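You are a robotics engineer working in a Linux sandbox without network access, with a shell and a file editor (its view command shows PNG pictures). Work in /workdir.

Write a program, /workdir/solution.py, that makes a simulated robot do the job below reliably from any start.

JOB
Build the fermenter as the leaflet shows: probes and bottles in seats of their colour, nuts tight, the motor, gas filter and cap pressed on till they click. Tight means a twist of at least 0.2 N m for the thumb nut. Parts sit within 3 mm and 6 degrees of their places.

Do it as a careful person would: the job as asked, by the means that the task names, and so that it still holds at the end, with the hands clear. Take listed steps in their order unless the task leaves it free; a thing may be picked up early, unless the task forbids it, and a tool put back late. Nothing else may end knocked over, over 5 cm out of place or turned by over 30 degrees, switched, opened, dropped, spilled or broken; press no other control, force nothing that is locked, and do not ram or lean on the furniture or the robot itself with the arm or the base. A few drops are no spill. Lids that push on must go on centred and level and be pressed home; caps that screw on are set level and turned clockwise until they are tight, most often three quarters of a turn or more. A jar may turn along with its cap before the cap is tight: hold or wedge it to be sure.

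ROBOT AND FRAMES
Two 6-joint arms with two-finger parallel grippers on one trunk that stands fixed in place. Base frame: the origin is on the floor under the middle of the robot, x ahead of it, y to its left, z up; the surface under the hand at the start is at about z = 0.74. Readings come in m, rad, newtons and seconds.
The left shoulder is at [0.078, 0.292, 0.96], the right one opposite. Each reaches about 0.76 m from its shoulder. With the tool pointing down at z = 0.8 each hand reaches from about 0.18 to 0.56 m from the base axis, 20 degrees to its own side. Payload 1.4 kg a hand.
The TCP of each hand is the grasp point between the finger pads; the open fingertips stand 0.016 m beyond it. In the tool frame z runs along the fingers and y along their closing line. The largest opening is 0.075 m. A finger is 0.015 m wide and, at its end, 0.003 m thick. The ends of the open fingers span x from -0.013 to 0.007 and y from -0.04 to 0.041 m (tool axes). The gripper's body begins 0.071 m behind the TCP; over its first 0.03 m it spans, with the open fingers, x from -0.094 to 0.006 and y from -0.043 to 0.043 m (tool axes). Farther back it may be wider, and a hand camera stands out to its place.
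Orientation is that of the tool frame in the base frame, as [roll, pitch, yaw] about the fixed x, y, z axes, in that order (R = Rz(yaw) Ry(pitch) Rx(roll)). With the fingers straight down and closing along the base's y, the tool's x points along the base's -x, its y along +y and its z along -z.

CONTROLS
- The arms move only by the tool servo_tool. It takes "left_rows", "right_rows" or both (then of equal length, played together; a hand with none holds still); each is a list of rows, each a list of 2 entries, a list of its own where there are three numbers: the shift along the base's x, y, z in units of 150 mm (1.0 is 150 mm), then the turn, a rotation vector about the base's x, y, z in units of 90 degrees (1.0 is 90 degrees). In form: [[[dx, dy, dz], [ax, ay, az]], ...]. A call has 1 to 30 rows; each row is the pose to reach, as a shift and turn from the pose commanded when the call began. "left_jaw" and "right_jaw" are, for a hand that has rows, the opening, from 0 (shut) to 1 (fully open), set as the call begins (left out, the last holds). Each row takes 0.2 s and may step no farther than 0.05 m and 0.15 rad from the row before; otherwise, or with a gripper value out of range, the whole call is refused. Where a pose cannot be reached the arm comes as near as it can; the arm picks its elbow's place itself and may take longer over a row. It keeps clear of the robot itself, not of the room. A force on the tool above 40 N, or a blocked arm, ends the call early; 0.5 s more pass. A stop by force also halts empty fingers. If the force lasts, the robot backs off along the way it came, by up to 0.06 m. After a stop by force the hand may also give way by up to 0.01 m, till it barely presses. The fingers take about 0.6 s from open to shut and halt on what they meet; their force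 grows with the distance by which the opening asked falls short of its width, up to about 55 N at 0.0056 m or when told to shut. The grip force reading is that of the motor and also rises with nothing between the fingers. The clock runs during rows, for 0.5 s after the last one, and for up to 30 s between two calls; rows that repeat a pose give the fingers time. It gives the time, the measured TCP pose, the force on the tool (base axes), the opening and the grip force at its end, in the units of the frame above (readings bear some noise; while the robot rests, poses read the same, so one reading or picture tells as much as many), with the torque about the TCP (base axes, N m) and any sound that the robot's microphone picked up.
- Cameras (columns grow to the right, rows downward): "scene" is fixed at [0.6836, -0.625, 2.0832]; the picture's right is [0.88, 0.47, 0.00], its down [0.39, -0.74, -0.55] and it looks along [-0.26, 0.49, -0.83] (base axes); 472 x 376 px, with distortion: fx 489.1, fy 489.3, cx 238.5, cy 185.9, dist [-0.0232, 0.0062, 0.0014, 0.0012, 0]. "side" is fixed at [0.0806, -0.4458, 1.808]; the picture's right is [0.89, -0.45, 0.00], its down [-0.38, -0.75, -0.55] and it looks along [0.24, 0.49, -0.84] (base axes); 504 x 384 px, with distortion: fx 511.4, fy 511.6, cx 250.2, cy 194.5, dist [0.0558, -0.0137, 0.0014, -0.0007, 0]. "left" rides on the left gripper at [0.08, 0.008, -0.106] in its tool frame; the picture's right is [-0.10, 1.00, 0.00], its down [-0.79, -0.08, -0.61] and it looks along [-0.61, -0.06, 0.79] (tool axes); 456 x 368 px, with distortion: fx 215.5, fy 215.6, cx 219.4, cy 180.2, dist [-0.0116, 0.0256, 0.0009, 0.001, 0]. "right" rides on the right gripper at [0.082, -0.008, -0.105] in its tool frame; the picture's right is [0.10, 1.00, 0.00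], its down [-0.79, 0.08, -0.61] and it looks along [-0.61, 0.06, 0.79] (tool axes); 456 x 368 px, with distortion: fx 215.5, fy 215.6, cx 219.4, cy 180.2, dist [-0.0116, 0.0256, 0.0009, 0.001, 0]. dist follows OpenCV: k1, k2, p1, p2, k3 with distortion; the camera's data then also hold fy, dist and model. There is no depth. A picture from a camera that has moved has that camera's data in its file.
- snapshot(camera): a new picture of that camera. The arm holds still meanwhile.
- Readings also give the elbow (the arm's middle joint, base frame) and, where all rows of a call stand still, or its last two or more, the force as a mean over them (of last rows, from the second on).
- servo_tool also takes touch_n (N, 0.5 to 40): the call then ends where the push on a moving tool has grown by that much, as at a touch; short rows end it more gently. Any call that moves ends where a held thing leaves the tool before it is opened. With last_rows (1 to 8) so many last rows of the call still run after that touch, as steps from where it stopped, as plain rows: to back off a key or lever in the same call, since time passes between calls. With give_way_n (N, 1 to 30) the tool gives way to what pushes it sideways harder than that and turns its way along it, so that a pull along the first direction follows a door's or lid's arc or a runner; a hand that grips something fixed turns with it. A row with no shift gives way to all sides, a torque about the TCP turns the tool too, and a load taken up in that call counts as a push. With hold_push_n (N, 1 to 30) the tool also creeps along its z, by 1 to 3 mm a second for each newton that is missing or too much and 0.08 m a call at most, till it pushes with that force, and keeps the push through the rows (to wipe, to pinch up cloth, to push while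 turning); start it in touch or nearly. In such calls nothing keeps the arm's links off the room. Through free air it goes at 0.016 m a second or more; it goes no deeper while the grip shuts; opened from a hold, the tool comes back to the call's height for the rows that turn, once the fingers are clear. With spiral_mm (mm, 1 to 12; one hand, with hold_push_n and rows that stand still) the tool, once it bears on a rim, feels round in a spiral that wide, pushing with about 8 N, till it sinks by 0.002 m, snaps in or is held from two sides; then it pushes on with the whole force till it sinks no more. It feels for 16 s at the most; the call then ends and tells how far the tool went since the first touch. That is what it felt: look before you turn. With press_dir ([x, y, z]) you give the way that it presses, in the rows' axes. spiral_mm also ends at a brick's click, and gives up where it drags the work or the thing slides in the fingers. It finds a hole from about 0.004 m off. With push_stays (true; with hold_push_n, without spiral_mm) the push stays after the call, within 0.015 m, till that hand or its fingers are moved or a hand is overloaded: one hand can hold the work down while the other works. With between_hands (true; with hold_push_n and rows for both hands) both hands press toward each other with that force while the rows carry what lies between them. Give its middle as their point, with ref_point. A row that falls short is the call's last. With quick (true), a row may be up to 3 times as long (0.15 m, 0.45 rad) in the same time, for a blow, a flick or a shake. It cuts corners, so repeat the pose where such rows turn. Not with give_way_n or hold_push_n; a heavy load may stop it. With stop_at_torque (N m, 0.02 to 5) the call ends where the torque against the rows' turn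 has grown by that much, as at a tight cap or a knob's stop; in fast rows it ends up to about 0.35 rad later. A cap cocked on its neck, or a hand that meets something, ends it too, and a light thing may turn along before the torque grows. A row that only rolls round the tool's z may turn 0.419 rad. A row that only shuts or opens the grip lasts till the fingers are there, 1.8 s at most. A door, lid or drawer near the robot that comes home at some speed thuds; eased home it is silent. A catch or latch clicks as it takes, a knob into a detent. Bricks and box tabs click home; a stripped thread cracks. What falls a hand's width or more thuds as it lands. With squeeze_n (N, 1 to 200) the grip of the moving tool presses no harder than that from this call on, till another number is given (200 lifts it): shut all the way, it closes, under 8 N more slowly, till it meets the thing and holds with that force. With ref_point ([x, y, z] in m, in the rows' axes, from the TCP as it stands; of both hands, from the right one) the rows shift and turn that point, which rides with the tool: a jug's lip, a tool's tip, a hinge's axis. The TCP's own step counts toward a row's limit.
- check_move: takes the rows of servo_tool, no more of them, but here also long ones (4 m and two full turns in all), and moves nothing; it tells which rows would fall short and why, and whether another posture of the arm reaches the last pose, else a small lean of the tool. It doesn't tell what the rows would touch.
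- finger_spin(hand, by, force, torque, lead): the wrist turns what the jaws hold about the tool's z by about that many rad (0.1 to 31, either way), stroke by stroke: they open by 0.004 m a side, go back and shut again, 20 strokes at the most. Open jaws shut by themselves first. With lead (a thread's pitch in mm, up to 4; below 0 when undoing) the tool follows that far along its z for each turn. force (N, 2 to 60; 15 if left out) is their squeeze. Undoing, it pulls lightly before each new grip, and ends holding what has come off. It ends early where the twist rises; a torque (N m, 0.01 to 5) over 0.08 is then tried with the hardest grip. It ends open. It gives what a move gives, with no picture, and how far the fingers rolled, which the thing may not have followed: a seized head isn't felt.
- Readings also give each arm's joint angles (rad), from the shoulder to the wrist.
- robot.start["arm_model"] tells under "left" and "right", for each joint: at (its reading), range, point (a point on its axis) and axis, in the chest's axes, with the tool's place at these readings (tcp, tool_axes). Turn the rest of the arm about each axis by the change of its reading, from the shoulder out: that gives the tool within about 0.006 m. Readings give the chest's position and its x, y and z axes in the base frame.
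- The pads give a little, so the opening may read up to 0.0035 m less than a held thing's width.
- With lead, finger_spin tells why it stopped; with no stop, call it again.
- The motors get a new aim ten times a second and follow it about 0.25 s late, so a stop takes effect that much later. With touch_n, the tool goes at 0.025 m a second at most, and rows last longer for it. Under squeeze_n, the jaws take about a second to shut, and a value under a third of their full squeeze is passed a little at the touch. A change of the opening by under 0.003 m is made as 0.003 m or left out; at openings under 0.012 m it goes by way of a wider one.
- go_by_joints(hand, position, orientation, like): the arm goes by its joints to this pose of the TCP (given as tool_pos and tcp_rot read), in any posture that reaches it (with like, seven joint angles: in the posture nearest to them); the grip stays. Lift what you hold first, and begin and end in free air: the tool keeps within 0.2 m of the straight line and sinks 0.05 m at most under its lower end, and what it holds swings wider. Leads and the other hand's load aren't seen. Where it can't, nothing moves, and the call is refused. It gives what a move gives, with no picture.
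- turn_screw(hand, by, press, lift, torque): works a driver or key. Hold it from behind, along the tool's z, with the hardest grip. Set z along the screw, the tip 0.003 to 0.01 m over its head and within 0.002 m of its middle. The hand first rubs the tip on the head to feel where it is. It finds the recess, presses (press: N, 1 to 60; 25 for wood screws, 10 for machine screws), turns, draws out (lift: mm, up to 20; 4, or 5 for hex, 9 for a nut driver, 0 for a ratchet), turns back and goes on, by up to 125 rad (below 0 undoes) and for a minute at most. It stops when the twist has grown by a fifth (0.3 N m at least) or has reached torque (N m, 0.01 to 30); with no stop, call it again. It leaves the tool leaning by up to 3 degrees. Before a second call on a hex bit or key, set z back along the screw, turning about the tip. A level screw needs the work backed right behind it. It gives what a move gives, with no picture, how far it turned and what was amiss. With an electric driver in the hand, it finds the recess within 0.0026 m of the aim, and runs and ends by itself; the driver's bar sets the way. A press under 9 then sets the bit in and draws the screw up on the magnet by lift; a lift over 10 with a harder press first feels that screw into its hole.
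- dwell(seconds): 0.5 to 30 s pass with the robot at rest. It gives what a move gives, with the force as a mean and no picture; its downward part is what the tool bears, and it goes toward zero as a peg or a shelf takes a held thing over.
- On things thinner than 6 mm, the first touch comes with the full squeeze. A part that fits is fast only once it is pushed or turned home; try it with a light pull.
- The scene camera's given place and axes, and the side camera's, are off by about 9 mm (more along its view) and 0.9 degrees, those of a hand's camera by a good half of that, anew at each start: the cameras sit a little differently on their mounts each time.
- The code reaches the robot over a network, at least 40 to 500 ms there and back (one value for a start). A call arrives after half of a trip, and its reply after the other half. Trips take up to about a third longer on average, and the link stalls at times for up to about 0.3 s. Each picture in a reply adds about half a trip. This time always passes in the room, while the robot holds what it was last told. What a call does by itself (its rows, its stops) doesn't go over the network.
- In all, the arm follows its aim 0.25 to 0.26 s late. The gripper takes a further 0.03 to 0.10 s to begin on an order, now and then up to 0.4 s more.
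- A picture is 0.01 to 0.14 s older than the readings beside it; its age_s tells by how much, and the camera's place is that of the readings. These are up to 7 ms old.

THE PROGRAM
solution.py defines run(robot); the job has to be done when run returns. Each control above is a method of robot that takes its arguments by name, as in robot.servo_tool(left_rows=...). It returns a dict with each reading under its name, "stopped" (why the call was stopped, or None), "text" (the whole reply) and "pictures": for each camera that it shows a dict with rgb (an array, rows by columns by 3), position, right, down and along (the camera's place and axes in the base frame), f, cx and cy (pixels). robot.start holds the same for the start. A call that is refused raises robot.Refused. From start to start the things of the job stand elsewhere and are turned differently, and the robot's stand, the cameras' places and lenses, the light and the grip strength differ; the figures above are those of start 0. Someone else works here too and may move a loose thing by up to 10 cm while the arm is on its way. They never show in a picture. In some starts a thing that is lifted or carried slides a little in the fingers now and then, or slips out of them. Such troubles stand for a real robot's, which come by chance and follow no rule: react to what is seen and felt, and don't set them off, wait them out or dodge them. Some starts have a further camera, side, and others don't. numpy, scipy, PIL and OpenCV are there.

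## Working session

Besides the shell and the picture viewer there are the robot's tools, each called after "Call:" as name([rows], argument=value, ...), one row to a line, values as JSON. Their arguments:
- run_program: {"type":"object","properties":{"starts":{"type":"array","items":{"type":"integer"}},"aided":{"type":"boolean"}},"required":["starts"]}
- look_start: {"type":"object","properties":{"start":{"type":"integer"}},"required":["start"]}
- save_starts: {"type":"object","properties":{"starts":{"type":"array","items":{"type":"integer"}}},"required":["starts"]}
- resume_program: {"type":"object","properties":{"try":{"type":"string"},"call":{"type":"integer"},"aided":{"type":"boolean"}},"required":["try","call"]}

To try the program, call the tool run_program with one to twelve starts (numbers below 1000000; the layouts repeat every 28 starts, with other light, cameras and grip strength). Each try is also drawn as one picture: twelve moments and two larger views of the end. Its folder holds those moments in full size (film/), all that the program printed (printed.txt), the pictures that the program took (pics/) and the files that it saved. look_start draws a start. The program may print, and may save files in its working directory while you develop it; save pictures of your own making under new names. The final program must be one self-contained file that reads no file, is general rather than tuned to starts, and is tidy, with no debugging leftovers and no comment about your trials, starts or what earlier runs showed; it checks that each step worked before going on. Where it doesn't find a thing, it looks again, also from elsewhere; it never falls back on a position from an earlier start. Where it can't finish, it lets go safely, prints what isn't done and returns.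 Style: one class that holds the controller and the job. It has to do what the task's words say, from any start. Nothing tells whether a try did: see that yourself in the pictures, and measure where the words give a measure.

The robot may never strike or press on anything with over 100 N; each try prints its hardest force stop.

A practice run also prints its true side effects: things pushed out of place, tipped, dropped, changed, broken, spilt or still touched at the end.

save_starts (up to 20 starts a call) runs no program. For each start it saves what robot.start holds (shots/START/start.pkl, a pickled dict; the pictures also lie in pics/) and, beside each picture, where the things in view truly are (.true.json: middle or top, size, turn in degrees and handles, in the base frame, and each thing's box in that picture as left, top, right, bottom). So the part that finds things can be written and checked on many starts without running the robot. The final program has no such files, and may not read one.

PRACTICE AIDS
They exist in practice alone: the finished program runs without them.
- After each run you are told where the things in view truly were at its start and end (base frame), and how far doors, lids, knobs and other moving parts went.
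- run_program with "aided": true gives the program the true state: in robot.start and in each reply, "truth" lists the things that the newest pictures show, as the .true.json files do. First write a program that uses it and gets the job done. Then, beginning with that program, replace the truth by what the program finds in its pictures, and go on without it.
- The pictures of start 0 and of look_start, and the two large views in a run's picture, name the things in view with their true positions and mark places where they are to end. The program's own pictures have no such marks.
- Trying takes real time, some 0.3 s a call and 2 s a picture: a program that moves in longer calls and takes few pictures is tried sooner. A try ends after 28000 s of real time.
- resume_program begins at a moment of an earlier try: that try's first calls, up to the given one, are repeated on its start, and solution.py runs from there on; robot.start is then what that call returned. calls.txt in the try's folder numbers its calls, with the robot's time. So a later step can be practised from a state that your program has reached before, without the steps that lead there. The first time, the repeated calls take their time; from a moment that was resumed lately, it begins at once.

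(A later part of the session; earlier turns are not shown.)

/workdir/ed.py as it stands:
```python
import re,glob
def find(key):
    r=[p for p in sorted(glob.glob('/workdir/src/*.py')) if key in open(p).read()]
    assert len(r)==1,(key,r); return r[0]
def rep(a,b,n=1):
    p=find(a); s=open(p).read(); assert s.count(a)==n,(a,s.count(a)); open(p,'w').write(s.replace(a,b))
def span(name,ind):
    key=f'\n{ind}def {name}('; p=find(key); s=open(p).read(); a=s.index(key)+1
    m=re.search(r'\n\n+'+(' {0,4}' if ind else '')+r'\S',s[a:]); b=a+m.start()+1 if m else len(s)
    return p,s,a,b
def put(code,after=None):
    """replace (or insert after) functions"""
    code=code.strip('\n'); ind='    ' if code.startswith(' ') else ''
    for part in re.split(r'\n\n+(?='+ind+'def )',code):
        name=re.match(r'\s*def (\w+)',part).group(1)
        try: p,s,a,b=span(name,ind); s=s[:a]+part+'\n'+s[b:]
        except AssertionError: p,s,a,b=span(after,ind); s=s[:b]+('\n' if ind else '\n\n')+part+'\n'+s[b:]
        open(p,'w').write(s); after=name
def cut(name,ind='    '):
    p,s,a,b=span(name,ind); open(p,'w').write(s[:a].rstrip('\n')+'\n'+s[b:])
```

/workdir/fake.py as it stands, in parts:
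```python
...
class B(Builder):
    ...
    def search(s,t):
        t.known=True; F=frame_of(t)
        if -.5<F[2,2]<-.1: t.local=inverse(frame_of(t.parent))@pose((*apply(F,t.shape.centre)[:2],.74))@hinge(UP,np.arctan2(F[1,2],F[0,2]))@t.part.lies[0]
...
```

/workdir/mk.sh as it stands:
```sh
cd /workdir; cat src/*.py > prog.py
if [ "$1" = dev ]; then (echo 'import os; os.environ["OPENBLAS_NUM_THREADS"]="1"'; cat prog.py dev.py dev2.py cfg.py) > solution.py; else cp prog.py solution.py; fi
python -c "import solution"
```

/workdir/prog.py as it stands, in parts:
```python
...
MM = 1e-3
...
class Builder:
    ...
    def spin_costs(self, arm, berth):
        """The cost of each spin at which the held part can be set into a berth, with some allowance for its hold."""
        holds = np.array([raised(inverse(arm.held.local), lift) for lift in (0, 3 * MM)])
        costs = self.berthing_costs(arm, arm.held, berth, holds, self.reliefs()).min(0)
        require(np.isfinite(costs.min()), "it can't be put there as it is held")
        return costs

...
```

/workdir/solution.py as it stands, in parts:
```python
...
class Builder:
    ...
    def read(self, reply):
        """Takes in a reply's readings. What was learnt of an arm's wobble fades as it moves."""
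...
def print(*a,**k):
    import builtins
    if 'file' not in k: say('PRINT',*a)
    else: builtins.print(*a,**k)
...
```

```bash
cd /workdir; python - <<'EOF'
from ed import *
rep('for lift in (0, 3 * MM)])','for lift in (-5 * MM, 0, 3 * MM)])')
EOF
grep -a -h -o "PRINT [a-z ]*: \(stopped.*held thing\|it slipped\|stopped.*held\)" runs/0[123]*/log.txt | sed 's/:.*//' | sort | uniq -c | tr '\n' ';'; echo; grep -a "RECOVERED\|PRINT \(ring\|head\|vessel\).*\(held\|slipped\)" runs/0[123]*/log.txt | grep -a -A1 "PRINT" | grep -a RECOVERED | sed -E 's/ +/ /g; s/ [0-9]+s c[0-9]+\]/]/; s/runs.//; s/.log.txt//' | cut -c1-130; sed -n 1,70p src/b_math.py; cat src/c_paints.py
```

```text
      3 PRINT acid bottle;      3 PRINT alkali bottle;      5 PRINT cage;      1 PRINT condenser;      2 PRINT head;     11 PRINT nut;      2 PRINT ring;      2 PRINT stirrer;      4 PRINT vessel;      1 PRINT vial;
019_start12:[58 p20] RECOVERED False TRUE [105.3 295.7 52. ] z [ 0. 105.] tilt 0 yaw -111.0 est [116.8 289.3 106. ]
019_start4:[95 p27] RECOVERED False TRUE [-82.7 252.6 8. ] z [ 0. 16.] tilt 0 yaw -85.0 est [-86.2 249.8 36.8]
022_start18:[144 p42] RECOVERED False TRUE [-71.7 430.7 15. ] z [ 0. 30.] tilt 0 yaw -172.0 est [-64.3 443. 43. ]
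022_start2:[72 p27] RECOVERED False TRUE [-0.8 -0.3 67. ] z [ 15. 120.] tilt 0 yaw -45.0 est [ 9.5 -3.8 101.6]
022_start9:[54 p20] RECOVERED False TRUE [116.3 218.7 52. ] z [ 0. 105.] tilt 0 yaw 10.0 est [118.7 229.6 89. ]
024_start60:[132 p38] RECOVERED False TRUE [ 15.3 293.7 15. ] z [ 0. 30.] tilt 0 yaw 10.0 est [ 23. 250.1 207.7]
030_start164:[64 p24] RECOVERED False TRUE [ 81.2 208.7 52. ] z [ 0. 105.] tilt 0 yaw -107.0 est [ 88.7 222.1 100.5]
039_start1025:[81 p31] RECOVERED False TRUE [147.2 138.7 60. ] z [ -3. 123.] tilt 9 yaw 167.0 est [132.4 215.7 174.1]
039_start1025:[182 p54] RECOVERED False TRUE [-33.8 274.6 8. ] z [ 0. 16.] tilt 0 yaw -176.0 est [-35.4 230.3 163.2]
039_start1025:[201 p60] RECOVERED False TRUE [-30.8 268.6 8. ] z [ 0. 16.] tilt 0 yaw -175.0 est [-32.9 274.5 39. ]


# ---------------------------------------------------------------- poses (4x4, singly or stacked)

def length(vectors):
    return np.sqrt(np.square(vectors).sum(-1))


def unit(vectors):
    return vectors / np.maximum(length(vectors), 1e-12)[..., None]


def wrap(angle):
    return (angle + np.pi) % (2 * np.pi) - np.pi


def polar(radius, degrees):
    return radius * np.cos(degrees * DEG), radius * np.sin(degrees * DEG)


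def skew(v):
    return np.array([[0, -v[2], v[1]], [v[2], 0, -v[0]], [-v[1], v[0], 0]], float)


def pose(position=(0, 0, 0), turn=(0, 0, 0)):
    """A pose from a position and a rotation vector or matrix."""
    result = np.eye(4)
    result[:3, :3] = turn if np.ndim(turn) == 2 else cv2.Rodrigues(np.array(turn, float))[0]
    result[:3, 3] = position
    return result


def hinge(axis, angles, point=(0, 0, 0)):
    """The moves that turn about an axis through a point."""
    across = np.zeros((4, 4))
    across[:3, :3] = skew(axis)
    across[:3, 3] = -skew(axis) @ point
    angles = np.asarray(angles)[..., None, None]
    return np.eye(4) + np.sin(angles) * across + (1 - np.cos(angles)) * (across @ across)


def apply(frame, points):
    """Many points in one frame, or one point in many."""
    return np.asarray(points, float) @ frame[..., :3, :3].swapaxes(-1, -2) + frame[..., :3, 3]


def raised(frame, height):
    return pose(UP * height) @ frame


def is_upright(frame):
    return frame[2, 2] > 0.9


def rotation_vector(frame):
    return Rotation.from_matrix(frame[..., :3, :3]).as_rotvec()


def adjoint(frame):
    """Carries a small move (shift, turn) from a frame's own axes to those it is given in."""
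    turn = frame[:3, :3]
    return np.block([[turn, skew(frame[:3, 3]) @ turn], [np.zeros((3, 3)), turn]])


def swing(axis, start, end):
    """The angle about an axis from one direction to another."""
    return np.arctan2(np.cross(start, end) @ axis, (start * end).sum(-1) - (start @ axis) * (end @ axis))


def frame_of(node):


# ---------------------------------------------------------------- paints

# Colours are (log brightness, red against green, blue against yellow), in pictures scaled so that
# the table shows TABLE_RGB. For each paint: its colour facing up, facing sideways, and the spread.
TABLE_RGB = np.array([0.33, 0.42, 0.53], np.float32)
PAINTS = {
    "unknown": ((-0.7, -0.07, 0.1), (-0.7, -0.07, 0.1), (0.7, 0.15, 0.25)),
    "void": ((-1.0, -0.1, 0.2), (-1.0, -0.1, 0.2), (0.7, 0.15, 0.25)),
    "table": ((-0.8, -0.19, 0.33), (-0.8, -0.19, 0.33), (0.3, 0.05, 0.08)),
    "paper": ((-0.5, -0.06, 0.06), (-0.6, -0.06, 0.06), (0.35, 0.05, 0.09)),
    "white": ((-0.37, -0.06, 0.06), (-0.64, -0.07, 0.09), (0.28, 0.05, 0.08)),
    "glass": ((-0.25, -0.1, 0.11), (-0.58, -0.12, 0.14), (0.22, 0.05, 0.08)),
    "steel": ((-0.6, -0.08, 0.1), (-0.9, -0.09, 0.13), (0.38, 0.05, 0.09)),
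    "chrome": ((-0.6, -0.08, 0.1), (-0.9, -0.12, 0.19), (0.42, 0.06, 0.11)),
    "black": ((-1.54, -0.07, 0.1), (-1.8, -0.06, 0.08), (0.3, 0.07, 0.11)),
    "robot": ((-1.45, -0.07, 0.1), (-1.7, -0.07, 0.1), (0.35, 0.07, 0.1)),
    "hole": ((-1.6, -0.13, 0.2), (-1.6, -0.13, 0.2), (0.5, 0.12, 0.2)),
    "red": ((-1.0, 0.85, -0.52), (-1.5, 0.81, -0.46), (0.35, 0.22, 0.18)),
    "maroon": ((-1.9, 0.6, -0.35), (-2.0, 0.6, -0.35), (0.5, 0.45, 0.3)),
    "orange": ((-0.82, 0.71, -0.8), (-1.2, 0.65, -0.69), (0.3, 0.14, 0.18)),
    "yellow": ((-0.76, 0.17, -0.92), (-0.97, 0.17, -0.88), (0.3, 0.09, 0.2)),
    "gold": ((-0.95, 0.2, -0.79), (-1.45, 0.12, -0.65), (0.42, 0.11, 0.22)),
    "beige": ((-0.6, 0.02, -0.2), (-0.95, 0.0, -0.15), (0.35, 0.06, 0.11)),
    "green": ((-1.2, -0.75, -0.11), (-1.38, -0.7, -0.12), (0.3, 0.17, 0.13)),
    "blue": ((-1.06, -0.32, 0.89), (-1.35, -0.28, 0.81), (0.3, 0.1, 0.16)),
}
PAINT = {name: number for number, name in enumerate(PAINTS)}
PAINT_TOP, PAINT_SIDE, PAINT_SPREAD = np.array(list(PAINTS.values()), np.float32).transpose(1, 0, 2)
```

```bash
cd /workdir; ./mk.sh; python - <<'EOF'
import ast,re,collections
s=open('solution.py').read(); t=ast.parse(s)
words=collections.Counter(re.findall(r'[A-Za-z_]\w*',s))
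defs=[n.name for n in ast.walk(t) if isinstance(n,(ast.FunctionDef,ast.ClassDef))]+[x.id for n in t.body if isinstance(n,ast.Assign) for y in n.targets for x in ast.walk(y) if isinstance(x,ast.Name)]
print('unused',[d for d in defs if words[d]<2])
for f in ast.walk(t):
    if isinstance(f,ast.FunctionDef):
        st={x.id for x in ast.walk(f) if isinstance(x,ast.Name) and isinstance(x.ctx,ast.Store)}|{a.arg for a in f.args.args}
        ld={x.id for x in ast.walk(f) if isinstance(x,ast.Name) and isinstance(x.ctx,ast.Load)}
        u=st-ld-{'_','self'}
        if u: print(f.name,u)
print(len(s.split('\n')),max(map(len,s.split('\n'))),[l for l in s.split('\n') if re.search(r'open\(|pickle|print\(',l)])
EOF
grep -n "#" solution.py | grep -v -- "-----" | cut -c1-160; timeout 500 python fake.py "[2,7,15,17]" | cut -c1-300; cp -r src old/src_run040
```

```text
unused ['__init__']
likely_places {'score'}
2244 120 ['                print(f"{thing.name}: {trouble}")', '            print(f"Stopped: {trouble}")', '        print("Not done: " + ", ".join(undone) if undone else "The fermenter is built.")']
188:# Colours are (log brightness, red against green, blue against yellow), in pictures scaled so that
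189:# the table shows TABLE_RGB. For each paint: its colour facing up, facing sideways, and the spread.
1744:        if part.wall and not is_upright(frame_of(thing)):  # The fingers can only get in from its open end.
2185:        if thing.name == "vessel":  # Its glass shows poorly, but it can only stand flat inside its ring.
2 [430.8  50.3] 789s 340c 116p cpu40  Cr1.3/15 Cl3.1/10Tl120 FISH ('yellow probe', 'right', 4, 9, array([ 13.9, -78.8]))Tl180Tr180 bluR55:13 filR5:13>
7 [430.8 200.3] 874s 372c 122p cpu55  Cl3.1/5 Cl1.3/15Tl150 FISH ('black tube', 'right', 6, 17, array([50.,  0.])) nutR45:18>Tl180Tl180 greL55:18 blaR55:15 conR30:17>
15 [330.8   0.3] 786s 335c 109p cpu48  Cr1.3/15 Cl3.1/10Tr165 nutR19:34Tr180Tr180 stiR78:15 filR10:13>
17 [430.8 100.3] 781s 338c 108p cpu43  Cl1.3/15 Cl3.1/5Tl135Tl180Tl180 greR45:16 bluR40:14 conR50:15 filR50:19>
```

```bash
cd /workdir; sed -n 328,360p src/d_vision.py; sed -n 194,218p src/d_vision.py
```

```text
def likely_places(views, shape, attitude, headings, taken, count):
    """The poses on the table, off the taken map cells, at which a shape's paints best match some views."""
    middle = np.array(MAP_SIZE) // 2
    cells, heights, paints = top_view(shape, pose((*(middle * CELL + MAP_CORNER), TABLE_Z)) @ attitude)
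    covered = np.zeros(MAP_SIZE, np.uint8)
    covered[tuple(cells.T)] = 1
    around = np.argwhere(cv2.dilate(covered, np.ones((13, 13))) > cv2.dilate(covered, np.ones((7, 7))))
    keys = paints * 1000 + (heights / max(6 * MM, np.ptp(heights) / 5)).astype(int)
    groups = sorted((keys == key for key in np.unique(keys)), key=np.sum)[-6:]
    layers = [(cells[group], np.median(heights[group]), paints[group][0], group.sum() ** 0.3)
              for group in groups if group.sum() > 12]
    layers.append((around, TABLE_Z, PAINT["table"], 0.4 * sum(layer[3] for layer in layers)))
    (x0, y0), (x1, y1) = WORK_AREA
    grid = np.moveaxis(np.mgrid[x0:x1:PLAN_CELL, y0:y1:PLAN_CELL], 0, -1)
    free, (rows, columns) = ~heights_at(taken, grid), grid.shape[:2]
    width = int(3 * length(cells - middle).max() * CELL / PLAN_CELL) + 3
    scores = np.zeros((len(headings), rows, columns), np.float32)
    for spots, height, paint, weight in layers:
        spots = (np.random.default_rng(0).permutation(spots)[:36] - middle) * CELL / PLAN_CELL
        plan = paint_plan(views, paint, height, free.shape)
        if paint != PAINT["table"]:
            plan -= 0.7 * cv2.blur(plan, (width, width)).clip(-0.25)
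        plan = np.pad(np.float32(np.where(free, plan, -0.6) * weight / len(spots)), width)
        for score, heading in zip(scores, headings):
            for x, y in np.rint(spots @ hinge(UP, heading)[:2, :2].T).astype(int) + width:
                score += plan[x:x + rows, y:y + columns]
    best = scores.max(0)
    for _ in range(count):
        x, y = np.unravel_index(best.argmax(), best.shape)
        yield pose((*grid[x, y], TABLE_Z), UP * headings[scores[:, x, y].argmax()]) @ attitude
        cv2.circle(best, (int(y), int(x)), 5 + width // 16, -99.0, -1)


def make_view(picture):
    """An undistorted picture with its colours as (log brightness, red, blue) against the table's."""
    focal = np.array([picture["f"], picture.get("fy", picture["f"])])
    centre = np.array([picture["cx"], picture["cy"]])
    matrix = np.array([[focal[0], 0, centre[0]], [0, focal[1], centre[1]], [0, 0, 1]])
    rgb = np.asarray(picture["rgb"], np.float32)
    size = rgb.shape[1::-1]
    maps = cv2.initUndistortRectifyMap(matrix, np.array(picture.get("dist", np.zeros(5)), float), None, matrix,
                                       size, cv2.CV_32FC1)
    rgb = cv2.GaussianBlur(cv2.remap(rgb, *maps, cv2.INTER_CUBIC, borderMode=cv2.BORDER_REPLICATE), (0, 0), 0.55)
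    view = Record(focal=focal, centre=centre, matrix=matrix, size=np.array(size), camera=camera_pose(picture))
    pixels = np.mgrid[2:size[0]:4, 2:size[1]:4].reshape(2, -1).T
    logs = np.log(rgb[pixels[:, 1], pixels[:, 0]].clip(0) + 4)
    blueness = logs[:, 2] - logs[:, 0]
    usable = (abs(logs[:, 1] - logs[:, 0] - 0.53 * blueness) < 0.12) & (logs[:, 1] > 3.5) & (blueness < 0.85)
    usable &= (pixel_rays(view, pixels) @ view.camera[2, :3] < 0) | (usable.sum() < 50)
    if usable.sum() > 20:
        logs = logs[usable & (abs(blueness - np.percentile(blueness[usable], 93) + 0.04) < 0.08)]
    table = np.exp(np.median(logs, 0)) - 4
    view.rgb = (rgb * TABLE_RGB / table).clip(0).astype(np.float32)
    red, green, blue = cv2.split(view.rgb)
    grey = (red + green + blue) / 3 + 0.04
    view.colour = cv2.merge([np.log(grey), (red - green) / grey, (blue - (red + green) / 2) / grey])
    return view
```

Call:
run_program(starts=[1036,1037,1038,1039,1040,1041,1042,1043,1044,1045,1046,1047])

```text
start 1036: the program ran to its end; ended at 1814 s after 873 calls; force stops 0; side effects: none; picture: runs/040_start1036/film.png
truly, at the start (base frame, m): culture vessel middle [0.447, 0.425, 0.792], turned -85.0 degrees; baffle cage middle [0.528, 0.635, 0.784], turned 178.0 degrees; sealing ring middle [0.282, 0.447, 0.748], turned -102.0 degrees; fermenter head middle [0.351, 0.723, 0.755], turned 177.0 degrees; stirrer middle [0.256, -0.122, 0.812], turned 76.0 degrees; blue acidity probe middle [0.481, -0.138, 0.83], turned -90.0 degrees; yellow temperature probe middle [0.481, -0.048, 0.83], turned -90.0 degrees; black sampling tube middle [0.481, -0.228, 0.823], turned -90.0 degrees; green gas tube middle [0.481, -0.093, 0.827], turned -90.0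 degrees; red condenser middle [0.481, -0.183, 0.886], turned -90.0 degrees; acid bottle middle [0.394, -0.255, 0.778], turned -55.0 degrees; alkali bottle middle [0.347, -0.189, 0.778], turned -173.0 degrees; inoculum vial middle [0.3, -0.053, 0.772], turned -94.0 degrees; thumb nut middle [0.389, -0.009, 0.749], turned -164.0 degrees; thumb nut middle [0.273, -0.011, 0.749], turned 180.0 degrees; thumb nut middle [0.219, -0.237, 0.749], turned -95.0 degrees
truly, at the end (base frame, m): culture vessel middle [0.381, 0.199, 0.807], turned -154.0 degrees; baffle cage middle [0.381, 0.2, 0.804], turned 117.0 degrees; sealing ring middle [0.38, 0.2, 0.856], turned -177.0 degrees; fermenter head middle [0.394, 0.2, 0.879], turned -90.0 degrees; stirrer middle [0.38, 0.2, 0.854], turned 120.0 degrees; blue acidity probe middle [0.352, 0.221, 0.856], turned -61.0 degrees; yellow temperature probe middle [0.352, 0.178, 0.856], turned -2.0 degrees; black sampling tube middle [0.392, 0.166, 0.849], turned -33.0 degrees; green gas tube middle [0.392, 0.233, 0.853], turned 15.0 degrees; red condenser middle [0.417, 0.199, 0.912], turned -105.0 degrees; acid bottle middle [0.436, 0.31, 0.793], turned -55.0 degrees; alkali bottle middle [0.435, 0.089, 0.793], turned -144.0 degrees; inoculum vial middle [0.316, 0.087, 0.787], turned -64.0 degrees; thumb nut middle [0.459, 0.2, 0.883], turned -158.0 degrees; thumb nut middle [0.354, 0.273, 0.883], turned -121.0 degrees; thumb nut middle [0.354, 0.127, 0.883], turned -148.0 degrees
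vessel: stopped in row 6 (left hand): the held thing left the tool; the commanded pose is now the measured one
nut: it is not where it was
The fermenter is built.

start 1037: the program ran to its end; ended at 1794 s after 855 calls; force stops 0; side effects: none; picture: runs/040_start1037/film.png
truly, at the start (base frame, m): culture vessel middle [0.499, 0.446, 0.792], turned -151.0 degrees; baffle cage middle [0.497, 0.604, 0.784], turned -101.0 degrees; sealing ring middle [0.249, 0.385, 0.748], turned -91.0 degrees; fermenter head middle [0.281, 0.553, 0.755], turned -176.0 degrees; stirrer middle [0.343, -0.023, 0.812], turned -168.0 degrees; blue acidity probe middle [0.481, -0.188, 0.83], turned -90.0 degrees; yellow temperature probe middle [0.481, -0.098, 0.83], turned -90.0 degrees; black sampling tube middle [0.481, -0.278, 0.823], turned -90.0 degrees; green gas tube middle [0.481, -0.143, 0.827], turned -90.0 degrees; red condenser middle [0.481, -0.233, 0.886], turned -90.0 degrees; acid bottle middle [0.389, -0.128, 0.778], turned 41.0 degrees; alkali bottle middle [0.618, -0.233, 0.778], turned 96.0 degrees; inoculum vial middle [0.271, -0.216, 0.772], turned 88.0 degrees; thumb nut middle [0.289, -0.168, 0.749], turned -127.0 degrees; thumb nut middle [0.223, -0.004, 0.749], turned 132.0 degrees; thumb nut middle [0.588, -0.3, 0.749], turned -123.0 degrees
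truly, at the end (base frame, m): culture vessel middle [0.381, 0.15, 0.807], turned 102.0 degrees; baffle cage middle [0.382, 0.15, 0.804], turned 138.0 degrees; sealing ring middle [0.381, 0.149, 0.856], turned -76.0 degrees; fermenter head middle [0.394, 0.15, 0.879], turned -90.0 degrees; stirrer middle [0.38, 0.15, 0.854], turned -154.0 degrees; blue acidity probe middle [0.352, 0.171, 0.856], turned -61.0 degrees; yellow temperature probe middle [0.351, 0.129, 0.856], turned -59.0 degrees; black sampling tube middle [0.392, 0.116, 0.849], turned -45.0 degrees; green gas tube middle [0.391, 0.184, 0.853], turned -43.0 degrees; red condenser middle [0.416, 0.149, 0.912], turned -63.0 degrees; acid bottle middle [0.436, 0.26, 0.793], turned 87.0 degrees; alkali bottle middle [0.436, 0.04, 0.793], turned 94.0 degrees; inoculum vial middle [0.315, 0.037, 0.787], turned -151.0 degrees; thumb nut middle [0.459, 0.15, 0.883], turned -133.0 degrees; thumb nut middle [0.354, 0.223, 0.883], turned -140.0 degrees; thumb nut middle [0.354, 0.077, 0.883], turned 133.0 degrees
The fermenter is built.

start 1038: the program ran to its end; ended at 1921 s after 929 calls; force stops 0; side effects: none; picture: runs/040_start1038/film.png
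truly, at the start (base frame, m): culture vessel middle [0.487, 0.347, 0.792], turned 0.0 degrees; baffle cage middle [0.62, 0.384, 0.784], turned -89.0 degrees; sealing ring middle [0.324, 0.268, 0.748], turned -91.0 degrees; fermenter head middle [0.43, 0.539, 0.755], turned -99.0 degrees; stirrer middle [0.608, -0.188, 0.812], turned 63.0 degrees; blue acidity probe middle [0.531, -0.288, 0.83], turned -90.0 degrees; yellow temperature probe middle [0.531, -0.198, 0.83], turned -90.0 degrees; black sampling tube middle [0.531, -0.378, 0.823], turned -90.0 degrees; green gas tube middle [0.531, -0.243, 0.827], turned -90.0 degrees; red condenser middle [0.531, -0.333, 0.886], turned -90.0 degrees; acid bottle middle [0.291, -0.305, 0.778], turned 18.0 degrees; alkali bottle middle [0.323, -0.151, 0.778], turned -174.0 degrees; inoculum vial middle [0.453, -0.158, 0.772], turned 44.0 degrees; thumb nut middle [0.358, -0.338, 0.749], turned 178.0 degrees; thumb nut middle [0.605, -0.327, 0.749], turned -30.0 degrees; thumb nut middle [0.275, -0.018, 0.749], turned -116.0 degrees
truly, at the end (base frame, m): culture vessel middle [0.431, 0.05, 0.808], turned -60.0 degrees; baffle cage middle [0.431, 0.049, 0.804], turned -149.0 degrees; sealing ring middle [0.43, 0.051, 0.856], turned -121.0 degrees; fermenter head middle [0.445, 0.05, 0.879], turned -90.0 degrees; stirrer middle [0.431, 0.05, 0.854], turned 123.0 degrees; blue acidity probe middle [0.403, 0.071, 0.856], turned -90.0 degrees; yellow temperature probe middle [0.402, 0.029, 0.856], turned -119.0 degrees; black sampling tube middle [0.443, 0.015, 0.849], turned -45.0 degrees; green gas tube middle [0.443, 0.083, 0.853], turned -45.0 degrees; red condenser middle [0.467, 0.05, 0.912], turned -40.0 degrees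; acid bottle middle [0.486, 0.161, 0.793], turned 47.0 degrees; alkali bottle middle [0.485, -0.06, 0.793], turned 125.0 degrees; inoculum vial middle [0.365, -0.064, 0.787], turned -121.0 degrees; thumb nut middle [0.404, 0.123, 0.884], turned -115.0 degrees; thumb nut middle [0.404, -0.023, 0.884], turned 25.0 degrees; thumb nut middle [0.509, 0.05, 0.883], turned 161.0 degrees
The fermenter is built.

start 1039: the program ran to its end; ended at 1736 s after 804 calls; force stops 0; side effects: none; picture: runs/040_start1039/film.png
truly, at the start (base frame, m): culture vessel middle [0.451, 0.312, 0.792], turned -94.0 degrees; baffle cage middle [0.654, 0.393, 0.784], turned 46.0 degrees; sealing ring middle [0.251, 0.277, 0.748], turned -91.0 degrees; fermenter head middle [0.342, 0.495, 0.755], turned -155.0 degrees; stirrer middle [0.531, -0.095, 0.812], turned -7.0 degrees; blue acidity probe middle [0.481, -0.288, 0.83], turned -90.0 degrees; yellow temperature probe middle [0.481, -0.198, 0.83], turned -90.0 degrees; black sampling tube middle [0.481, -0.378, 0.823], turned -90.0 degrees; green gas tube middle [0.481, -0.243, 0.827], turned -90.0 degrees; red condenser middle [0.481, -0.333, 0.886], turned -90.0 degrees; acid bottle middle [0.345, -0.217, 0.778], turned -15.0 degrees; alkali bottle middle [0.588, -0.374, 0.778], turned 67.0 degrees; inoculum vial middle [0.528, -0.011, 0.772], turned -175.0 degrees; thumb nut middle [0.311, -0.375, 0.749], turned 180.0 degrees; thumb nut middle [0.214, 0.047, 0.749], turned -164.0 degrees; thumb nut middle [0.237, -0.067, 0.749], turned 0.0 degrees
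truly, at the end (base frame, m): culture vessel middle [0.382, 0.05, 0.808], turned -170.0 degrees; baffle cage middle [0.381, 0.05, 0.804], turned -32.0 degrees; sealing ring middle [0.381, 0.05, 0.856], turned -75.0 degrees; fermenter head middle [0.394, 0.05, 0.879], turned -90.0 degrees; stirrer middle [0.38, 0.05, 0.854], turned 9.0 degrees; blue acidity probe middle [0.352, 0.071, 0.856], turned -75.0 degrees; yellow temperature probe middle [0.351, 0.028, 0.856], turned -105.0 degrees; black sampling tube middle [0.392, 0.016, 0.849], turned -44.0 degrees; green gas tube middle [0.391, 0.084, 0.853], turned -45.0 degrees; red condenser middle [0.416, 0.05, 0.912], turned -1.0 degrees; acid bottle middle [0.436, 0.16, 0.793], turned 0.0 degrees; alkali bottle middle [0.435, -0.06, 0.793], turned 66.0 degrees; inoculum vial middle [0.315, -0.064, 0.787], turned -175.0 degrees; thumb nut middle [0.354, 0.123, 0.884], turned -52.0 degrees; thumb nut middle [0.354, -0.023, 0.883], turned 115.0 degrees; thumb nut middle [0.459, 0.05, 0.883], turned -56.0 degrees
The fermenter is built.

start 1040: the program ran to its end; ended at 1838 s after 856 calls; force stops 1, the hardest at 40 N; side effects: none; picture: runs/040_start1040/film.png
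truly, at the start (base frame, m): culture vessel middle [0.489, 0.331, 0.792], turned -120.0 degrees; baffle cage middle [0.493, 0.497, 0.784], turned 39.0 degrees; sealing ring middle [0.296, 0.349, 0.748], turned -86.0 degrees; fermenter head middle [0.301, 0.543, 0.755], turned 71.0 degrees; stirrer middle [0.529, -0.026, 0.812], turned -62.0 degrees; blue acidity probe middle [0.481, -0.238, 0.83], turned -90.0 degrees; yellow temperature probe middle [0.481, -0.148, 0.83], turned -90.0 degrees; black sampling tube middle [0.481, -0.328, 0.823], turned -90.0 degrees; green gas tube middle [0.481, -0.193, 0.827], turned -90.0 degrees; red condenser middle [0.481, -0.283, 0.886], turned -90.0 degrees; acid bottle middle [0.378, -0.365, 0.778], turned -60.0 degrees; alkali bottle middle [0.57, -0.167, 0.778], turned 56.0 degrees; inoculum vial middle [0.227, -0.32, 0.772], turned -15.0 degrees; thumb nut middle [0.361, -0.168, 0.749], turned -84.0 degrees; thumb nut middle [0.314, -0.308, 0.749], turned 108.0 degrees; thumb nut middle [0.207, 0.039, 0.749], turned 129.0 degrees
truly, at the end (base frame, m): culture vessel middle [0.381, 0.1, 0.808], turned 164.0 degrees; baffle cage middle [0.38, 0.099, 0.804], turned -20.0 degrees; sealing ring middle [0.381, 0.099, 0.856], turned -86.0 degrees; fermenter head middle [0.394, 0.1, 0.879], turned -90.0 degrees; stirrer middle [0.38, 0.1, 0.854], turned -31.0 degrees; blue acidity probe middle [0.352, 0.121, 0.856], turned -15.0 degrees; yellow temperature probe middle [0.352, 0.079, 0.856], turned -91.0 degrees; black sampling tube middle [0.392, 0.066, 0.849], turned -61.0 degrees; green gas tube middle [0.392, 0.134, 0.853], turned -44.0 degrees; red condenser middle [0.417, 0.1, 0.912], turned -34.0 degrees; acid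 bottle middle [0.435, 0.21, 0.793], turned -90.0 degrees; alkali bottle middle [0.435, -0.01, 0.793], turned 40.0 degrees; inoculum vial middle [0.315, -0.014, 0.787], turned -60.0 degrees; thumb nut middle [0.354, 0.173, 0.884], turned -12.0 degrees; thumb nut middle [0.459, 0.1, 0.883], turned 22.0 degrees; thumb nut middle [0.354, 0.027, 0.884], turned -106.0 degrees
head: stopped in row 13 (left hand): the held thing left the tool; the commanded pose is now the measured one
The fermenter is built.

start 1041: the program ran to its end; ended at 2028 s after 955 calls; force stops 0; side effects: none; picture: runs/040_start1041/film.png
truly, at the start (base frame, m): culture vessel middle [0.454, 0.294, 0.792], turned -85.0 degrees; baffle cage middle [0.612, 0.344, 0.784], turned 141.0 degrees; sealing ring middle [0.259, 0.324, 0.748], turned -94.0 degrees; fermenter head middle [0.278, 0.523, 0.755], turned -127.0 degrees; stirrer middle [0.512, -0.381, 0.812], turned -19.0 degrees; blue acidity probe middle [0.431, -0.288, 0.83], turned -90.0 degrees; yellow temperature probe middle [0.431, -0.198, 0.83], turned -90.0 degrees; black sampling tube middle [0.431, -0.378, 0.823], turned -90.0 degrees; green gas tube middle [0.431, -0.243, 0.827], turned -90.0 degrees; red condenser middle [0.431, -0.333, 0.886], turned -90.0 degrees; acid bottle middle [0.258, -0.13, 0.778], turned 4.0 degrees; alkali bottle middle [0.572, -0.317, 0.778], turned 139.0 degrees; inoculum vial middle [0.367, -0.386, 0.772], turned 7.0 degrees; thumb nut middle [0.508, -0.26, 0.749], turned -148.0 degrees; thumb nut middle [0.352, -0.186, 0.749], turned 4.0 degrees; thumb nut middle [0.33, -0.26, 0.749], turned 178.0 degrees
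truly, at the end (base frame, m): culture vessel middle [0.331, 0.05, 0.807], turned -175.0 degrees; baffle cage middle [0.33, 0.05, 0.804], turned 21.0 degrees; sealing ring middle [0.331, 0.051, 0.856], turned -109.0 degrees; fermenter head middle [0.344, 0.05, 0.879], turned -90.0 degrees; stirrer middle [0.33, 0.05, 0.854], turned 38.0 degrees; blue acidity probe middle [0.302, 0.072, 0.856], turned -136.0 degrees; yellow temperature probe middle [0.301, 0.029, 0.856], turned -105.0 degrees; black sampling tube middle [0.342, 0.016, 0.849], turned -45.0 degrees; green gas tube middle [0.341, 0.084, 0.853], turned -31.0 degrees; red condenser middle [0.366, 0.051, 0.912], turned 2.0 degrees; acid bottle middle [0.385, 0.16, 0.793], turned 48.0 degrees; alkali bottle middle [0.385, -0.06, 0.793], turned -176.0 degrees; inoculum vial middle [0.264, -0.063, 0.787], turned 67.0 degrees; thumb nut middle [0.304, -0.023, 0.883], turned -34.0 degrees; thumb nut middle [0.409, 0.05, 0.883], turned -152.0 degrees; thumb nut middle [0.304, 0.123, 0.883], turned 43.0 degrees
nut: stopped in row 5 (left hand): the held thing left the tool; the commanded pose is now the measured one
nut: it is out of reach
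nut: stopped in row 5 (right hand): the held thing left the tool; the commanded pose is now the measured one
The fermenter is built.

start 1042: the program ran to its end; ended at 1991 s after 833 calls; force stops 0; side effects: none; picture: runs/040_start1042/film.png
truly, at the start (base frame, m): culture vessel middle [0.438, 0.307, 0.792], turned -75.0 degrees; baffle cage middle [0.439, 0.462, 0.784], turned -88.0 degrees; sealing ring middle [0.22, 0.291, 0.748], turned -100.0 degrees; fermenter head middle [0.236, 0.481, 0.755], turned 170.0 degrees; stirrer middle [0.266, -0.501, 0.812], turned 166.0 degrees; blue acidity probe middle [0.431, -0.288, 0.83], turned -90.0 degrees; yellow temperature probe middle [0.431, -0.198, 0.83], turned -90.0 degrees; black sampling tube middle [0.431, -0.378, 0.823], turned -90.0 degrees; green gas tube middle [0.431, -0.243, 0.827], turned -90.0 degrees; red condenser middle [0.431, -0.333, 0.886], turned -90.0 degrees; acid bottle middle [0.276, -0.406, 0.778], turned 20.0 degrees; alkali bottle middle [0.33, -0.517, 0.778], turned 161.0 degrees; inoculum vial middle [0.342, -0.238, 0.772], turned -171.0 degrees; thumb nut middle [0.217, -0.259, 0.749], turned 15.0 degrees; thumb nut middle [0.266, -0.14, 0.749], turned 58.0 degrees; thumb nut middle [0.34, -0.189, 0.749], turned 178.0 degrees
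truly, at the end (base frame, m): culture vessel middle [0.331, 0.05, 0.807], turned -150.0 degrees; baffle cage middle [0.331, 0.052, 0.804], turned -149.0 degrees; sealing ring middle [0.33, 0.051, 0.856], turned 139.0 degrees; fermenter head middle [0.344, 0.05, 0.879], turned -90.0 degrees; stirrer middle [0.33, 0.049, 0.854], turned -87.0 degrees; blue acidity probe middle [0.302, 0.071, 0.856], turned -46.0 degrees; yellow temperature probe middle [0.302, 0.028, 0.856], turned -106.0 degrees; black sampling tube middle [0.342, 0.016, 0.849], turned -45.0 degrees; green gas tube middle [0.342, 0.083, 0.853], turned -44.0 degrees; red condenser middle [0.366, 0.049, 0.912], turned 14.0 degrees; acid bottle middle [0.386, 0.159, 0.793], turned 5.0 degrees; alkali bottle middle [0.386, -0.06, 0.793], turned 162.0 degrees; inoculum vial middle [0.265, -0.063, 0.787], turned 10.0 degrees; thumb nut middle [0.304, -0.023, 0.883], turned -114.0 degrees; thumb nut middle [0.409, 0.05, 0.883], turned 62.0 degrees; thumb nut middle [0.304, 0.123, 0.883], turned -146.0 degrees
acid bottle: it can't be put there as it is held
The fermenter is built.

start 1043: the program ran to its end; ended at 2190 s after 1066 calls; force stops 0; side effects: none; picture: runs/040_start1043/film.png
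truly, at the start (base frame, m): culture vessel middle [0.539, 0.449, 0.792], turned -122.0 degrees; baffle cage middle [0.653, 0.65, 0.784], turned 149.0 degrees; sealing ring middle [0.353, 0.476, 0.748], turned -104.0 degrees; fermenter head middle [0.347, 0.749, 0.755], turned -71.0 degrees; stirrer middle [0.409, 0.016, 0.812], turned 19.0 degrees; blue acidity probe middle [0.531, -0.138, 0.83], turned -90.0 degrees; yellow temperature probe middle [0.531, -0.048, 0.83], turned -90.0 degrees; black sampling tube middle [0.531, -0.228, 0.823], turned -90.0 degrees; green gas tube middle [0.531, -0.093, 0.827], turned -90.0 degrees; red condenser middle [0.531, -0.183, 0.886], turned -90.0 degrees; acid bottle middle [0.45, -0.214, 0.778], turned 146.0 degrees; alkali bottle middle [0.629, -0.229, 0.778], turned -144.0 degrees; inoculum vial middle [0.325, -0.037, 0.772], turned -61.0 degrees; thumb nut middle [0.26, 0.215, 0.749], turned -177.0 degrees; thumb nut middle [0.576, -0.116, 0.749], turned -50.0 degrees; thumb nut middle [0.305, -0.285, 0.749], turned -178.0 degrees
truly, at the end (base frame, m): culture vessel middle [0.432, 0.199, 0.807], turned 161.0 degrees; baffle cage middle [0.433, 0.199, 0.804], turned 103.0 degrees; sealing ring middle [0.433, 0.199, 0.856], turned -180.0 degrees; fermenter head middle [0.445, 0.2, 0.879], turned -90.0 degrees; stirrer middle [0.431, 0.2, 0.854], turned 34.0 degrees; blue acidity probe middle [0.402, 0.221, 0.856], turned -61.0 degrees; yellow temperature probe middle [0.402, 0.179, 0.856], turned -27.0 degrees; black sampling tube middle [0.443, 0.166, 0.849], turned -75.0 degrees; green gas tube middle [0.443, 0.234, 0.853], turned -106.0 degrees; red condenser middle [0.467, 0.199, 0.912], turned -65.0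 degrees; acid bottle middle [0.486, 0.31, 0.793], turned 146.0 degrees; alkali bottle middle [0.485, 0.09, 0.793], turned -128.0 degrees; inoculum vial middle [0.366, 0.087, 0.787], turned -46.0 degrees; thumb nut middle [0.509, 0.2, 0.883], turned -98.0 degrees; thumb nut middle [0.404, 0.127, 0.883], turned -95.0 degrees; stirrer motor middle [0.431, 0.2, 0.945], turned -83.0 degrees
condenser: stopped in row 4 (right hand): the held thing left the tool; the commanded pose is now the measured one
condenser: the fingers missed it
The fermenter is built.

start 1044: the program ran to its end; ended at 1943 s after 937 calls; force stops 0; side effects: none; picture: runs/040_start1044/film.png
truly, at the start (base frame, m): culture vessel middle [0.43, 0.337, 0.792], turned -66.0 degrees; baffle cage middle [0.467, 0.523, 0.784], turned 173.0 degrees; sealing ring middle [0.217, 0.345, 0.748], turned -95.0 degrees; fermenter head middle [0.261, 0.605, 0.755], turned -66.0 degrees; stirrer middle [0.273, -0.127, 0.812], turned 148.0 degrees; blue acidity probe middle [0.431, -0.238, 0.83], turned -90.0 degrees; yellow temperature probe middle [0.431, -0.148, 0.83], turned -90.0 degrees; black sampling tube middle [0.431, -0.328, 0.823], turned -90.0 degrees; green gas tube middle [0.431, -0.193, 0.827], turned -90.0 degrees; red condenser middle [0.431, -0.283, 0.886], turned -90.0 degrees; acid bottle middle [0.261, -0.298, 0.758], turned 109.0 degrees; alkali bottle middle [0.213, -0.384, 0.778], turned 62.0 degrees; inoculum vial middle [0.314, -0.197, 0.772], turned 27.0 degrees; thumb nut middle [0.186, 0.128, 0.749], turned -25.0 degrees; thumb nut middle [0.347, -0.13, 0.749], turned 47.0 degrees; thumb nut middle [0.336, -0.254, 0.749], turned -156.0 degrees
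truly, at the end (base frame, m): culture vessel middle [0.33, 0.1, 0.807], turned -127.0 degrees; baffle cage middle [0.331, 0.1, 0.804], turned 113.0 degrees; sealing ring middle [0.33, 0.1, 0.856], turned -94.0 degrees; fermenter head middle [0.344, 0.1, 0.879], turned -90.0 degrees; stirrer middle [0.33, 0.1, 0.854], turned 178.0 degrees; blue acidity probe middle [0.301, 0.121, 0.856], turned -75.0 degrees; yellow temperature probe middle [0.301, 0.079, 0.856], turned -105.0 degrees; black sampling tube middle [0.342, 0.066, 0.849], turned -62.0 degrees; green gas tube middle [0.341, 0.134, 0.853], turned -45.0 degrees; red condenser middle [0.367, 0.1, 0.912], turned -33.0 degrees; acid bottle middle [0.385, 0.21, 0.793], turned 36.0 degrees; alkali bottle middle [0.385, -0.01, 0.793], turned 62.0 degrees; inoculum vial middle [0.266, -0.013, 0.787], turned 58.0 degrees; thumb nut middle [0.304, 0.027, 0.883], turned -174.0 degrees; thumb nut middle [0.409, 0.1, 0.883], turned 46.0 degrees; thumb nut middle [0.304, 0.173, 0.883], turned -126.0 degrees
ring: it is not where it was
acid bottle: it does not show in the fingers as it should
The fermenter is built.

start 1045: the program ran to its end; ended at 1684 s after 840 calls; force stops 0; side effects: none; picture: runs/040_start1045/film.png
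truly, at the start (base frame, m): culture vessel middle [0.496, 0.329, 0.792], turned 16.0 degrees; baffle cage middle [0.555, 0.518, 0.784], turned -86.0 degrees; sealing ring middle [0.276, 0.329, 0.748], turned -90.0 degrees; fermenter head middle [0.313, 0.489, 0.755], turned 178.0 degrees; stirrer middle [0.57, 0.019, 0.812], turned 46.0 degrees; blue acidity probe middle [0.481, -0.238, 0.83], turned -90.0 degrees; yellow temperature probe middle [0.481, -0.148, 0.83], turned -90.0 degrees; black sampling tube middle [0.481, -0.328, 0.823], turned -90.0 degrees; green gas tube middle [0.481, -0.193, 0.827], turned -90.0 degrees; red condenser middle [0.481, -0.283, 0.886], turned -90.0 degrees; acid bottle middle [0.332, -0.292, 0.778], turned 76.0 degrees; alkali bottle middle [0.398, -0.322, 0.778], turned 12.0 degrees; inoculum vial middle [0.512, -0.024, 0.772], turned -57.0 degrees; thumb nut middle [0.231, -0.288, 0.749], turned -115.0 degrees; thumb nut middle [0.372, -0.173, 0.749], turned -63.0 degrees; thumb nut middle [0.258, -0.154, 0.749], turned -72.0 degrees
truly, at the end (base frame, m): culture vessel middle [0.382, 0.1, 0.807], turned -58.0 degrees; baffle cage middle [0.381, 0.101, 0.804], turned 151.0 degrees; sealing ring middle [0.381, 0.1, 0.856], turned 179.0 degrees; fermenter head middle [0.394, 0.101, 0.879], turned -90.0 degrees; stirrer middle [0.381, 0.101, 0.854], turned 47.0 degrees; blue acidity probe middle [0.352, 0.122, 0.856], turned -120.0 degrees; yellow temperature probe middle [0.352, 0.08, 0.856], turned -60.0 degrees; black sampling tube middle [0.392, 0.067, 0.849], turned -60.0 degrees; green gas tube middle [0.392, 0.134, 0.853], turned -44.0 degrees; red condenser middle [0.417, 0.1, 0.912], turned -60.0 degrees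; acid bottle middle [0.436, 0.211, 0.793], turned 91.0 degrees; alkali bottle middle [0.436, -0.009, 0.793], turned 56.0 degrees; inoculum vial middle [0.314, -0.013, 0.787], turned 94.0 degrees; thumb nut middle [0.354, 0.027, 0.883], turned 0.0 degrees; thumb nut middle [0.459, 0.1, 0.883], turned -73.0 degrees; thumb nut middle [0.354, 0.173, 0.883], turned -39.0 degrees
cage: it rolls between the fingers
The fermenter is built.

start 1046: the program ran to its end; ended at 1857 s after 879 calls; force stops 0; side effects: none; picture: runs/040_start1046/film.png
truly, at the start (base frame, m): culture vessel middle [0.442, 0.272, 0.792], turned -83.0 degrees; baffle cage middle [0.596, 0.396, 0.784], turned 153.0 degrees; sealing ring middle [0.265, 0.298, 0.748], turned -93.0 degrees; fermenter head middle [0.356, 0.519, 0.755], turned -80.0 degrees; stirrer middle [0.358, -0.499, 0.812], turned -28.0 degrees; blue acidity probe middle [0.481, -0.288, 0.83], turned -90.0 degrees; yellow temperature probe middle [0.481, -0.198, 0.83], turned -90.0 degrees; black sampling tube middle [0.481, -0.378, 0.823], turned -90.0 degrees; green gas tube middle [0.481, -0.243, 0.827], turned -90.0 degrees; red condenser middle [0.481, -0.333, 0.886], turned -90.0 degrees; acid bottle middle [0.341, -0.214, 0.778], turned 100.0 degrees; alkali bottle middle [0.644, -0.437, 0.778], turned 168.0 degrees; inoculum vial middle [0.247, -0.415, 0.772], turned 105.0 degrees; thumb nut middle [0.265, -0.356, 0.749], turned -3.0 degrees; thumb nut middle [0.252, -0.059, 0.749], turned 156.0 degrees; thumb nut middle [0.34, -0.282, 0.749], turned -150.0 degrees
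truly, at the end (base frame, m): culture vessel middle [0.381, 0.052, 0.808], turned -158.0 degrees; baffle cage middle [0.381, 0.052, 0.804], turned 93.0 degrees; sealing ring middle [0.382, 0.052, 0.856], turned -169.0 degrees; fermenter head middle [0.395, 0.05, 0.879], turned -90.0 degrees; stirrer middle [0.38, 0.051, 0.854], turned 47.0 degrees; blue acidity probe middle [0.351, 0.072, 0.856], turned -74.0 degrees; yellow temperature probe middle [0.352, 0.029, 0.856], turned -59.0 degrees; black sampling tube middle [0.392, 0.016, 0.849], turned -45.0 degrees; green gas tube middle [0.392, 0.084, 0.853], turned -30.0 degrees; red condenser middle [0.417, 0.05, 0.912], turned 1.0 degrees; acid bottle middle [0.436, 0.161, 0.793], turned 115.0 degrees; alkali bottle middle [0.435, -0.06, 0.793], turned -162.0 degrees; inoculum vial middle [0.315, -0.062, 0.787], turned -60.0 degrees; thumb nut middle [0.354, -0.023, 0.884], turned 9.0 degrees; thumb nut middle [0.354, 0.123, 0.884], turned -117.0 degrees; thumb nut middle [0.459, 0.05, 0.883], turned 176.0 degrees
The fermenter is built.

start 1047: the program ran to its end; ended at 1763 s after 896 calls; force stops 0; side effects: none; picture: runs/040_start1047/film.png
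truly, at the start (base frame, m): culture vessel middle [0.564, 0.255, 0.792], turned -80.0 degrees; baffle cage middle [0.524, 0.439, 0.784], turned -18.0 degrees; sealing ring middle [0.372, 0.231, 0.748], turned -97.0 degrees; fermenter head middle [0.337, 0.396, 0.755], turned 178.0 degrees; stirrer middle [0.423, -0.38, 0.812], turned -147.0 degrees; blue acidity probe middle [0.531, -0.338, 0.83], turned -90.0 degrees; yellow temperature probe middle [0.531, -0.248, 0.83], turned -90.0 degrees; black sampling tube middle [0.531, -0.428, 0.823], turned -90.0 degrees; green gas tube middle [0.531, -0.293, 0.827], turned -90.0 degrees; red condenser middle [0.531, -0.383, 0.886], turned -90.0 degrees; acid bottle middle [0.431, -0.221, 0.778], turned 44.0 degrees; alkali bottle middle [0.66, -0.442, 0.778], turned -74.0 degrees; inoculum vial middle [0.253, -0.437, 0.772], turned -147.0 degrees; thumb nut middle [0.577, 0.084, 0.749], turned -150.0 degrees; thumb nut middle [0.285, -0.369, 0.749], turned -129.0 degrees; thumb nut middle [0.284, 0.051, 0.749], turned 116.0 degrees
truly, at the end (base frame, m): culture vessel middle [0.431, 0.0, 0.808], turned -127.0 degrees; baffle cage middle [0.43, 0.0, 0.804], turned -79.0 degrees; sealing ring middle [0.43, -0.001, 0.856], turned -113.0 degrees; fermenter head middle [0.444, 0.0, 0.879], turned -90.0 degrees; stirrer middle [0.43, 0.0, 0.854], turned -86.0 degrees; blue acidity probe middle [0.401, 0.021, 0.856], turned -31.0 degrees; yellow temperature probe middle [0.401, -0.021, 0.856], turned -60.0 degrees; black sampling tube middle [0.442, -0.034, 0.849], turned -46.0 degrees; green gas tube middle [0.441, 0.034, 0.853], turned -30.0 degrees; red condenser middle [0.467, 0.0, 0.912], turned -1.0 degrees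; acid bottle middle [0.486, 0.11, 0.793], turned 45.0 degrees; alkali bottle middle [0.486, -0.11, 0.793], turned -44.0 degrees; inoculum vial middle [0.364, -0.113, 0.787], turned 168.0 degrees; thumb nut middle [0.404, 0.073, 0.883], turned -150.0 degrees; thumb nut middle [0.404, -0.073, 0.883], turned 156.0 degrees; thumb nut middle [0.509, 0.0, 0.883], turned -46.0 degrees
The fermenter is built.
```

```bash
cd /workdir; for d in runs/040_*; do echo "${d#*start}: $(cut -c1-70 $d/printed.txt | tr '\n' '|')"; done
```

```text
1036: vessel: stopped in row 6 (left hand): the held thing left the tool; th|nut: it is not where it was|The fermenter is built.|
1037: The fermenter is built.|
1038: The fermenter is built.|
1039: The fermenter is built.|
1040: head: stopped in row 13 (left hand): the held thing left the tool; the|The fermenter is built.|
1041: nut: stopped in row 5 (left hand): the held thing left the tool; the c|nut: it is out of reach|nut: stopped in row 5 (right hand): the held thing left the tool; the |The fermenter is built.|
1042: acid bottle: it can't be put there as it is held|The fermenter is built.|
1043: condenser: stopped in row 4 (right hand): the held thing left the tool|condenser: the fingers missed it|The fermenter is built.|
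1044: ring: it is not where it was|acid bottle: it does not show in the fingers as it should|The fermenter is built.|
1045: cage: it rolls between the fingers|The fermenter is built.|
1046: The fermenter is built.|
1047: The fermenter is built.|
```

```bash
cd /workdir; ls runs/040_start1043 runs/040_start1043/film | head -40; ls runs/040_start1043/pics | tail -22 | tr '\n' ' '; cat pv.py; grep -n -i "force" runs/040_start1040/calls.txt | head -5 | cut -c1-250
```

```text
runs/040_start1043:
calls.txt
film
film.png
pics
printed.txt
solution.py

runs/040_start1043/film:
00_0s.png
01_57s.png
02_118s.png
03_224s.png
04_367s.png
05_506s.png
06_777s.png
07_1021s.png
08_1259s.png
09_1553s.png
10_1819s.png
11_2190s.png
930_left.json 930_left.png 938_left.json 938_left.png 957_right.json 957_right.png 959_left.json 959_left.png 967_left.json 967_left.png 970_left.json 970_left.png 974_right.json 974_right.png 980_left.json 980_left.png 985_left.json 985_left.png 987_left.json 987_left.png 989_left.json 989_left.png """pv.py run/start n1,n2,... cols scale [x0 y0 x1 y1]"""
import sys,glob,cv2,numpy as np
r,s=sys.argv[1].split('/'); ns=eval('['+sys.argv[2]+']'); cols=int(sys.argv[3]); sc=float(sys.argv[4]); box=list(map(int,sys.argv[5:9])) or [0,0,456,368]
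ims=[]
for n in ns:
    f=glob.glob(f'runs/{r}_start{s}/pics/{n:03d}_*.png')[0]; im=cv2.imread(f)[box[1]:box[3],box[0]:box[2]]
    im=cv2.resize(im,None,fx=sc,fy=sc,interpolation=cv2.INTER_CUBIC); cv2.putText(im,f.split('/')[-1][:5],(4,18),0,.6,(0,255,255),2); ims.append(im)
while len(ims)%cols: ims.append(0*ims[0])
cv2.imwrite('v/a.png',np.vstack([np.hstack(ims[i:i+cols]) for i in range(0,len(ims),cols)]))
```

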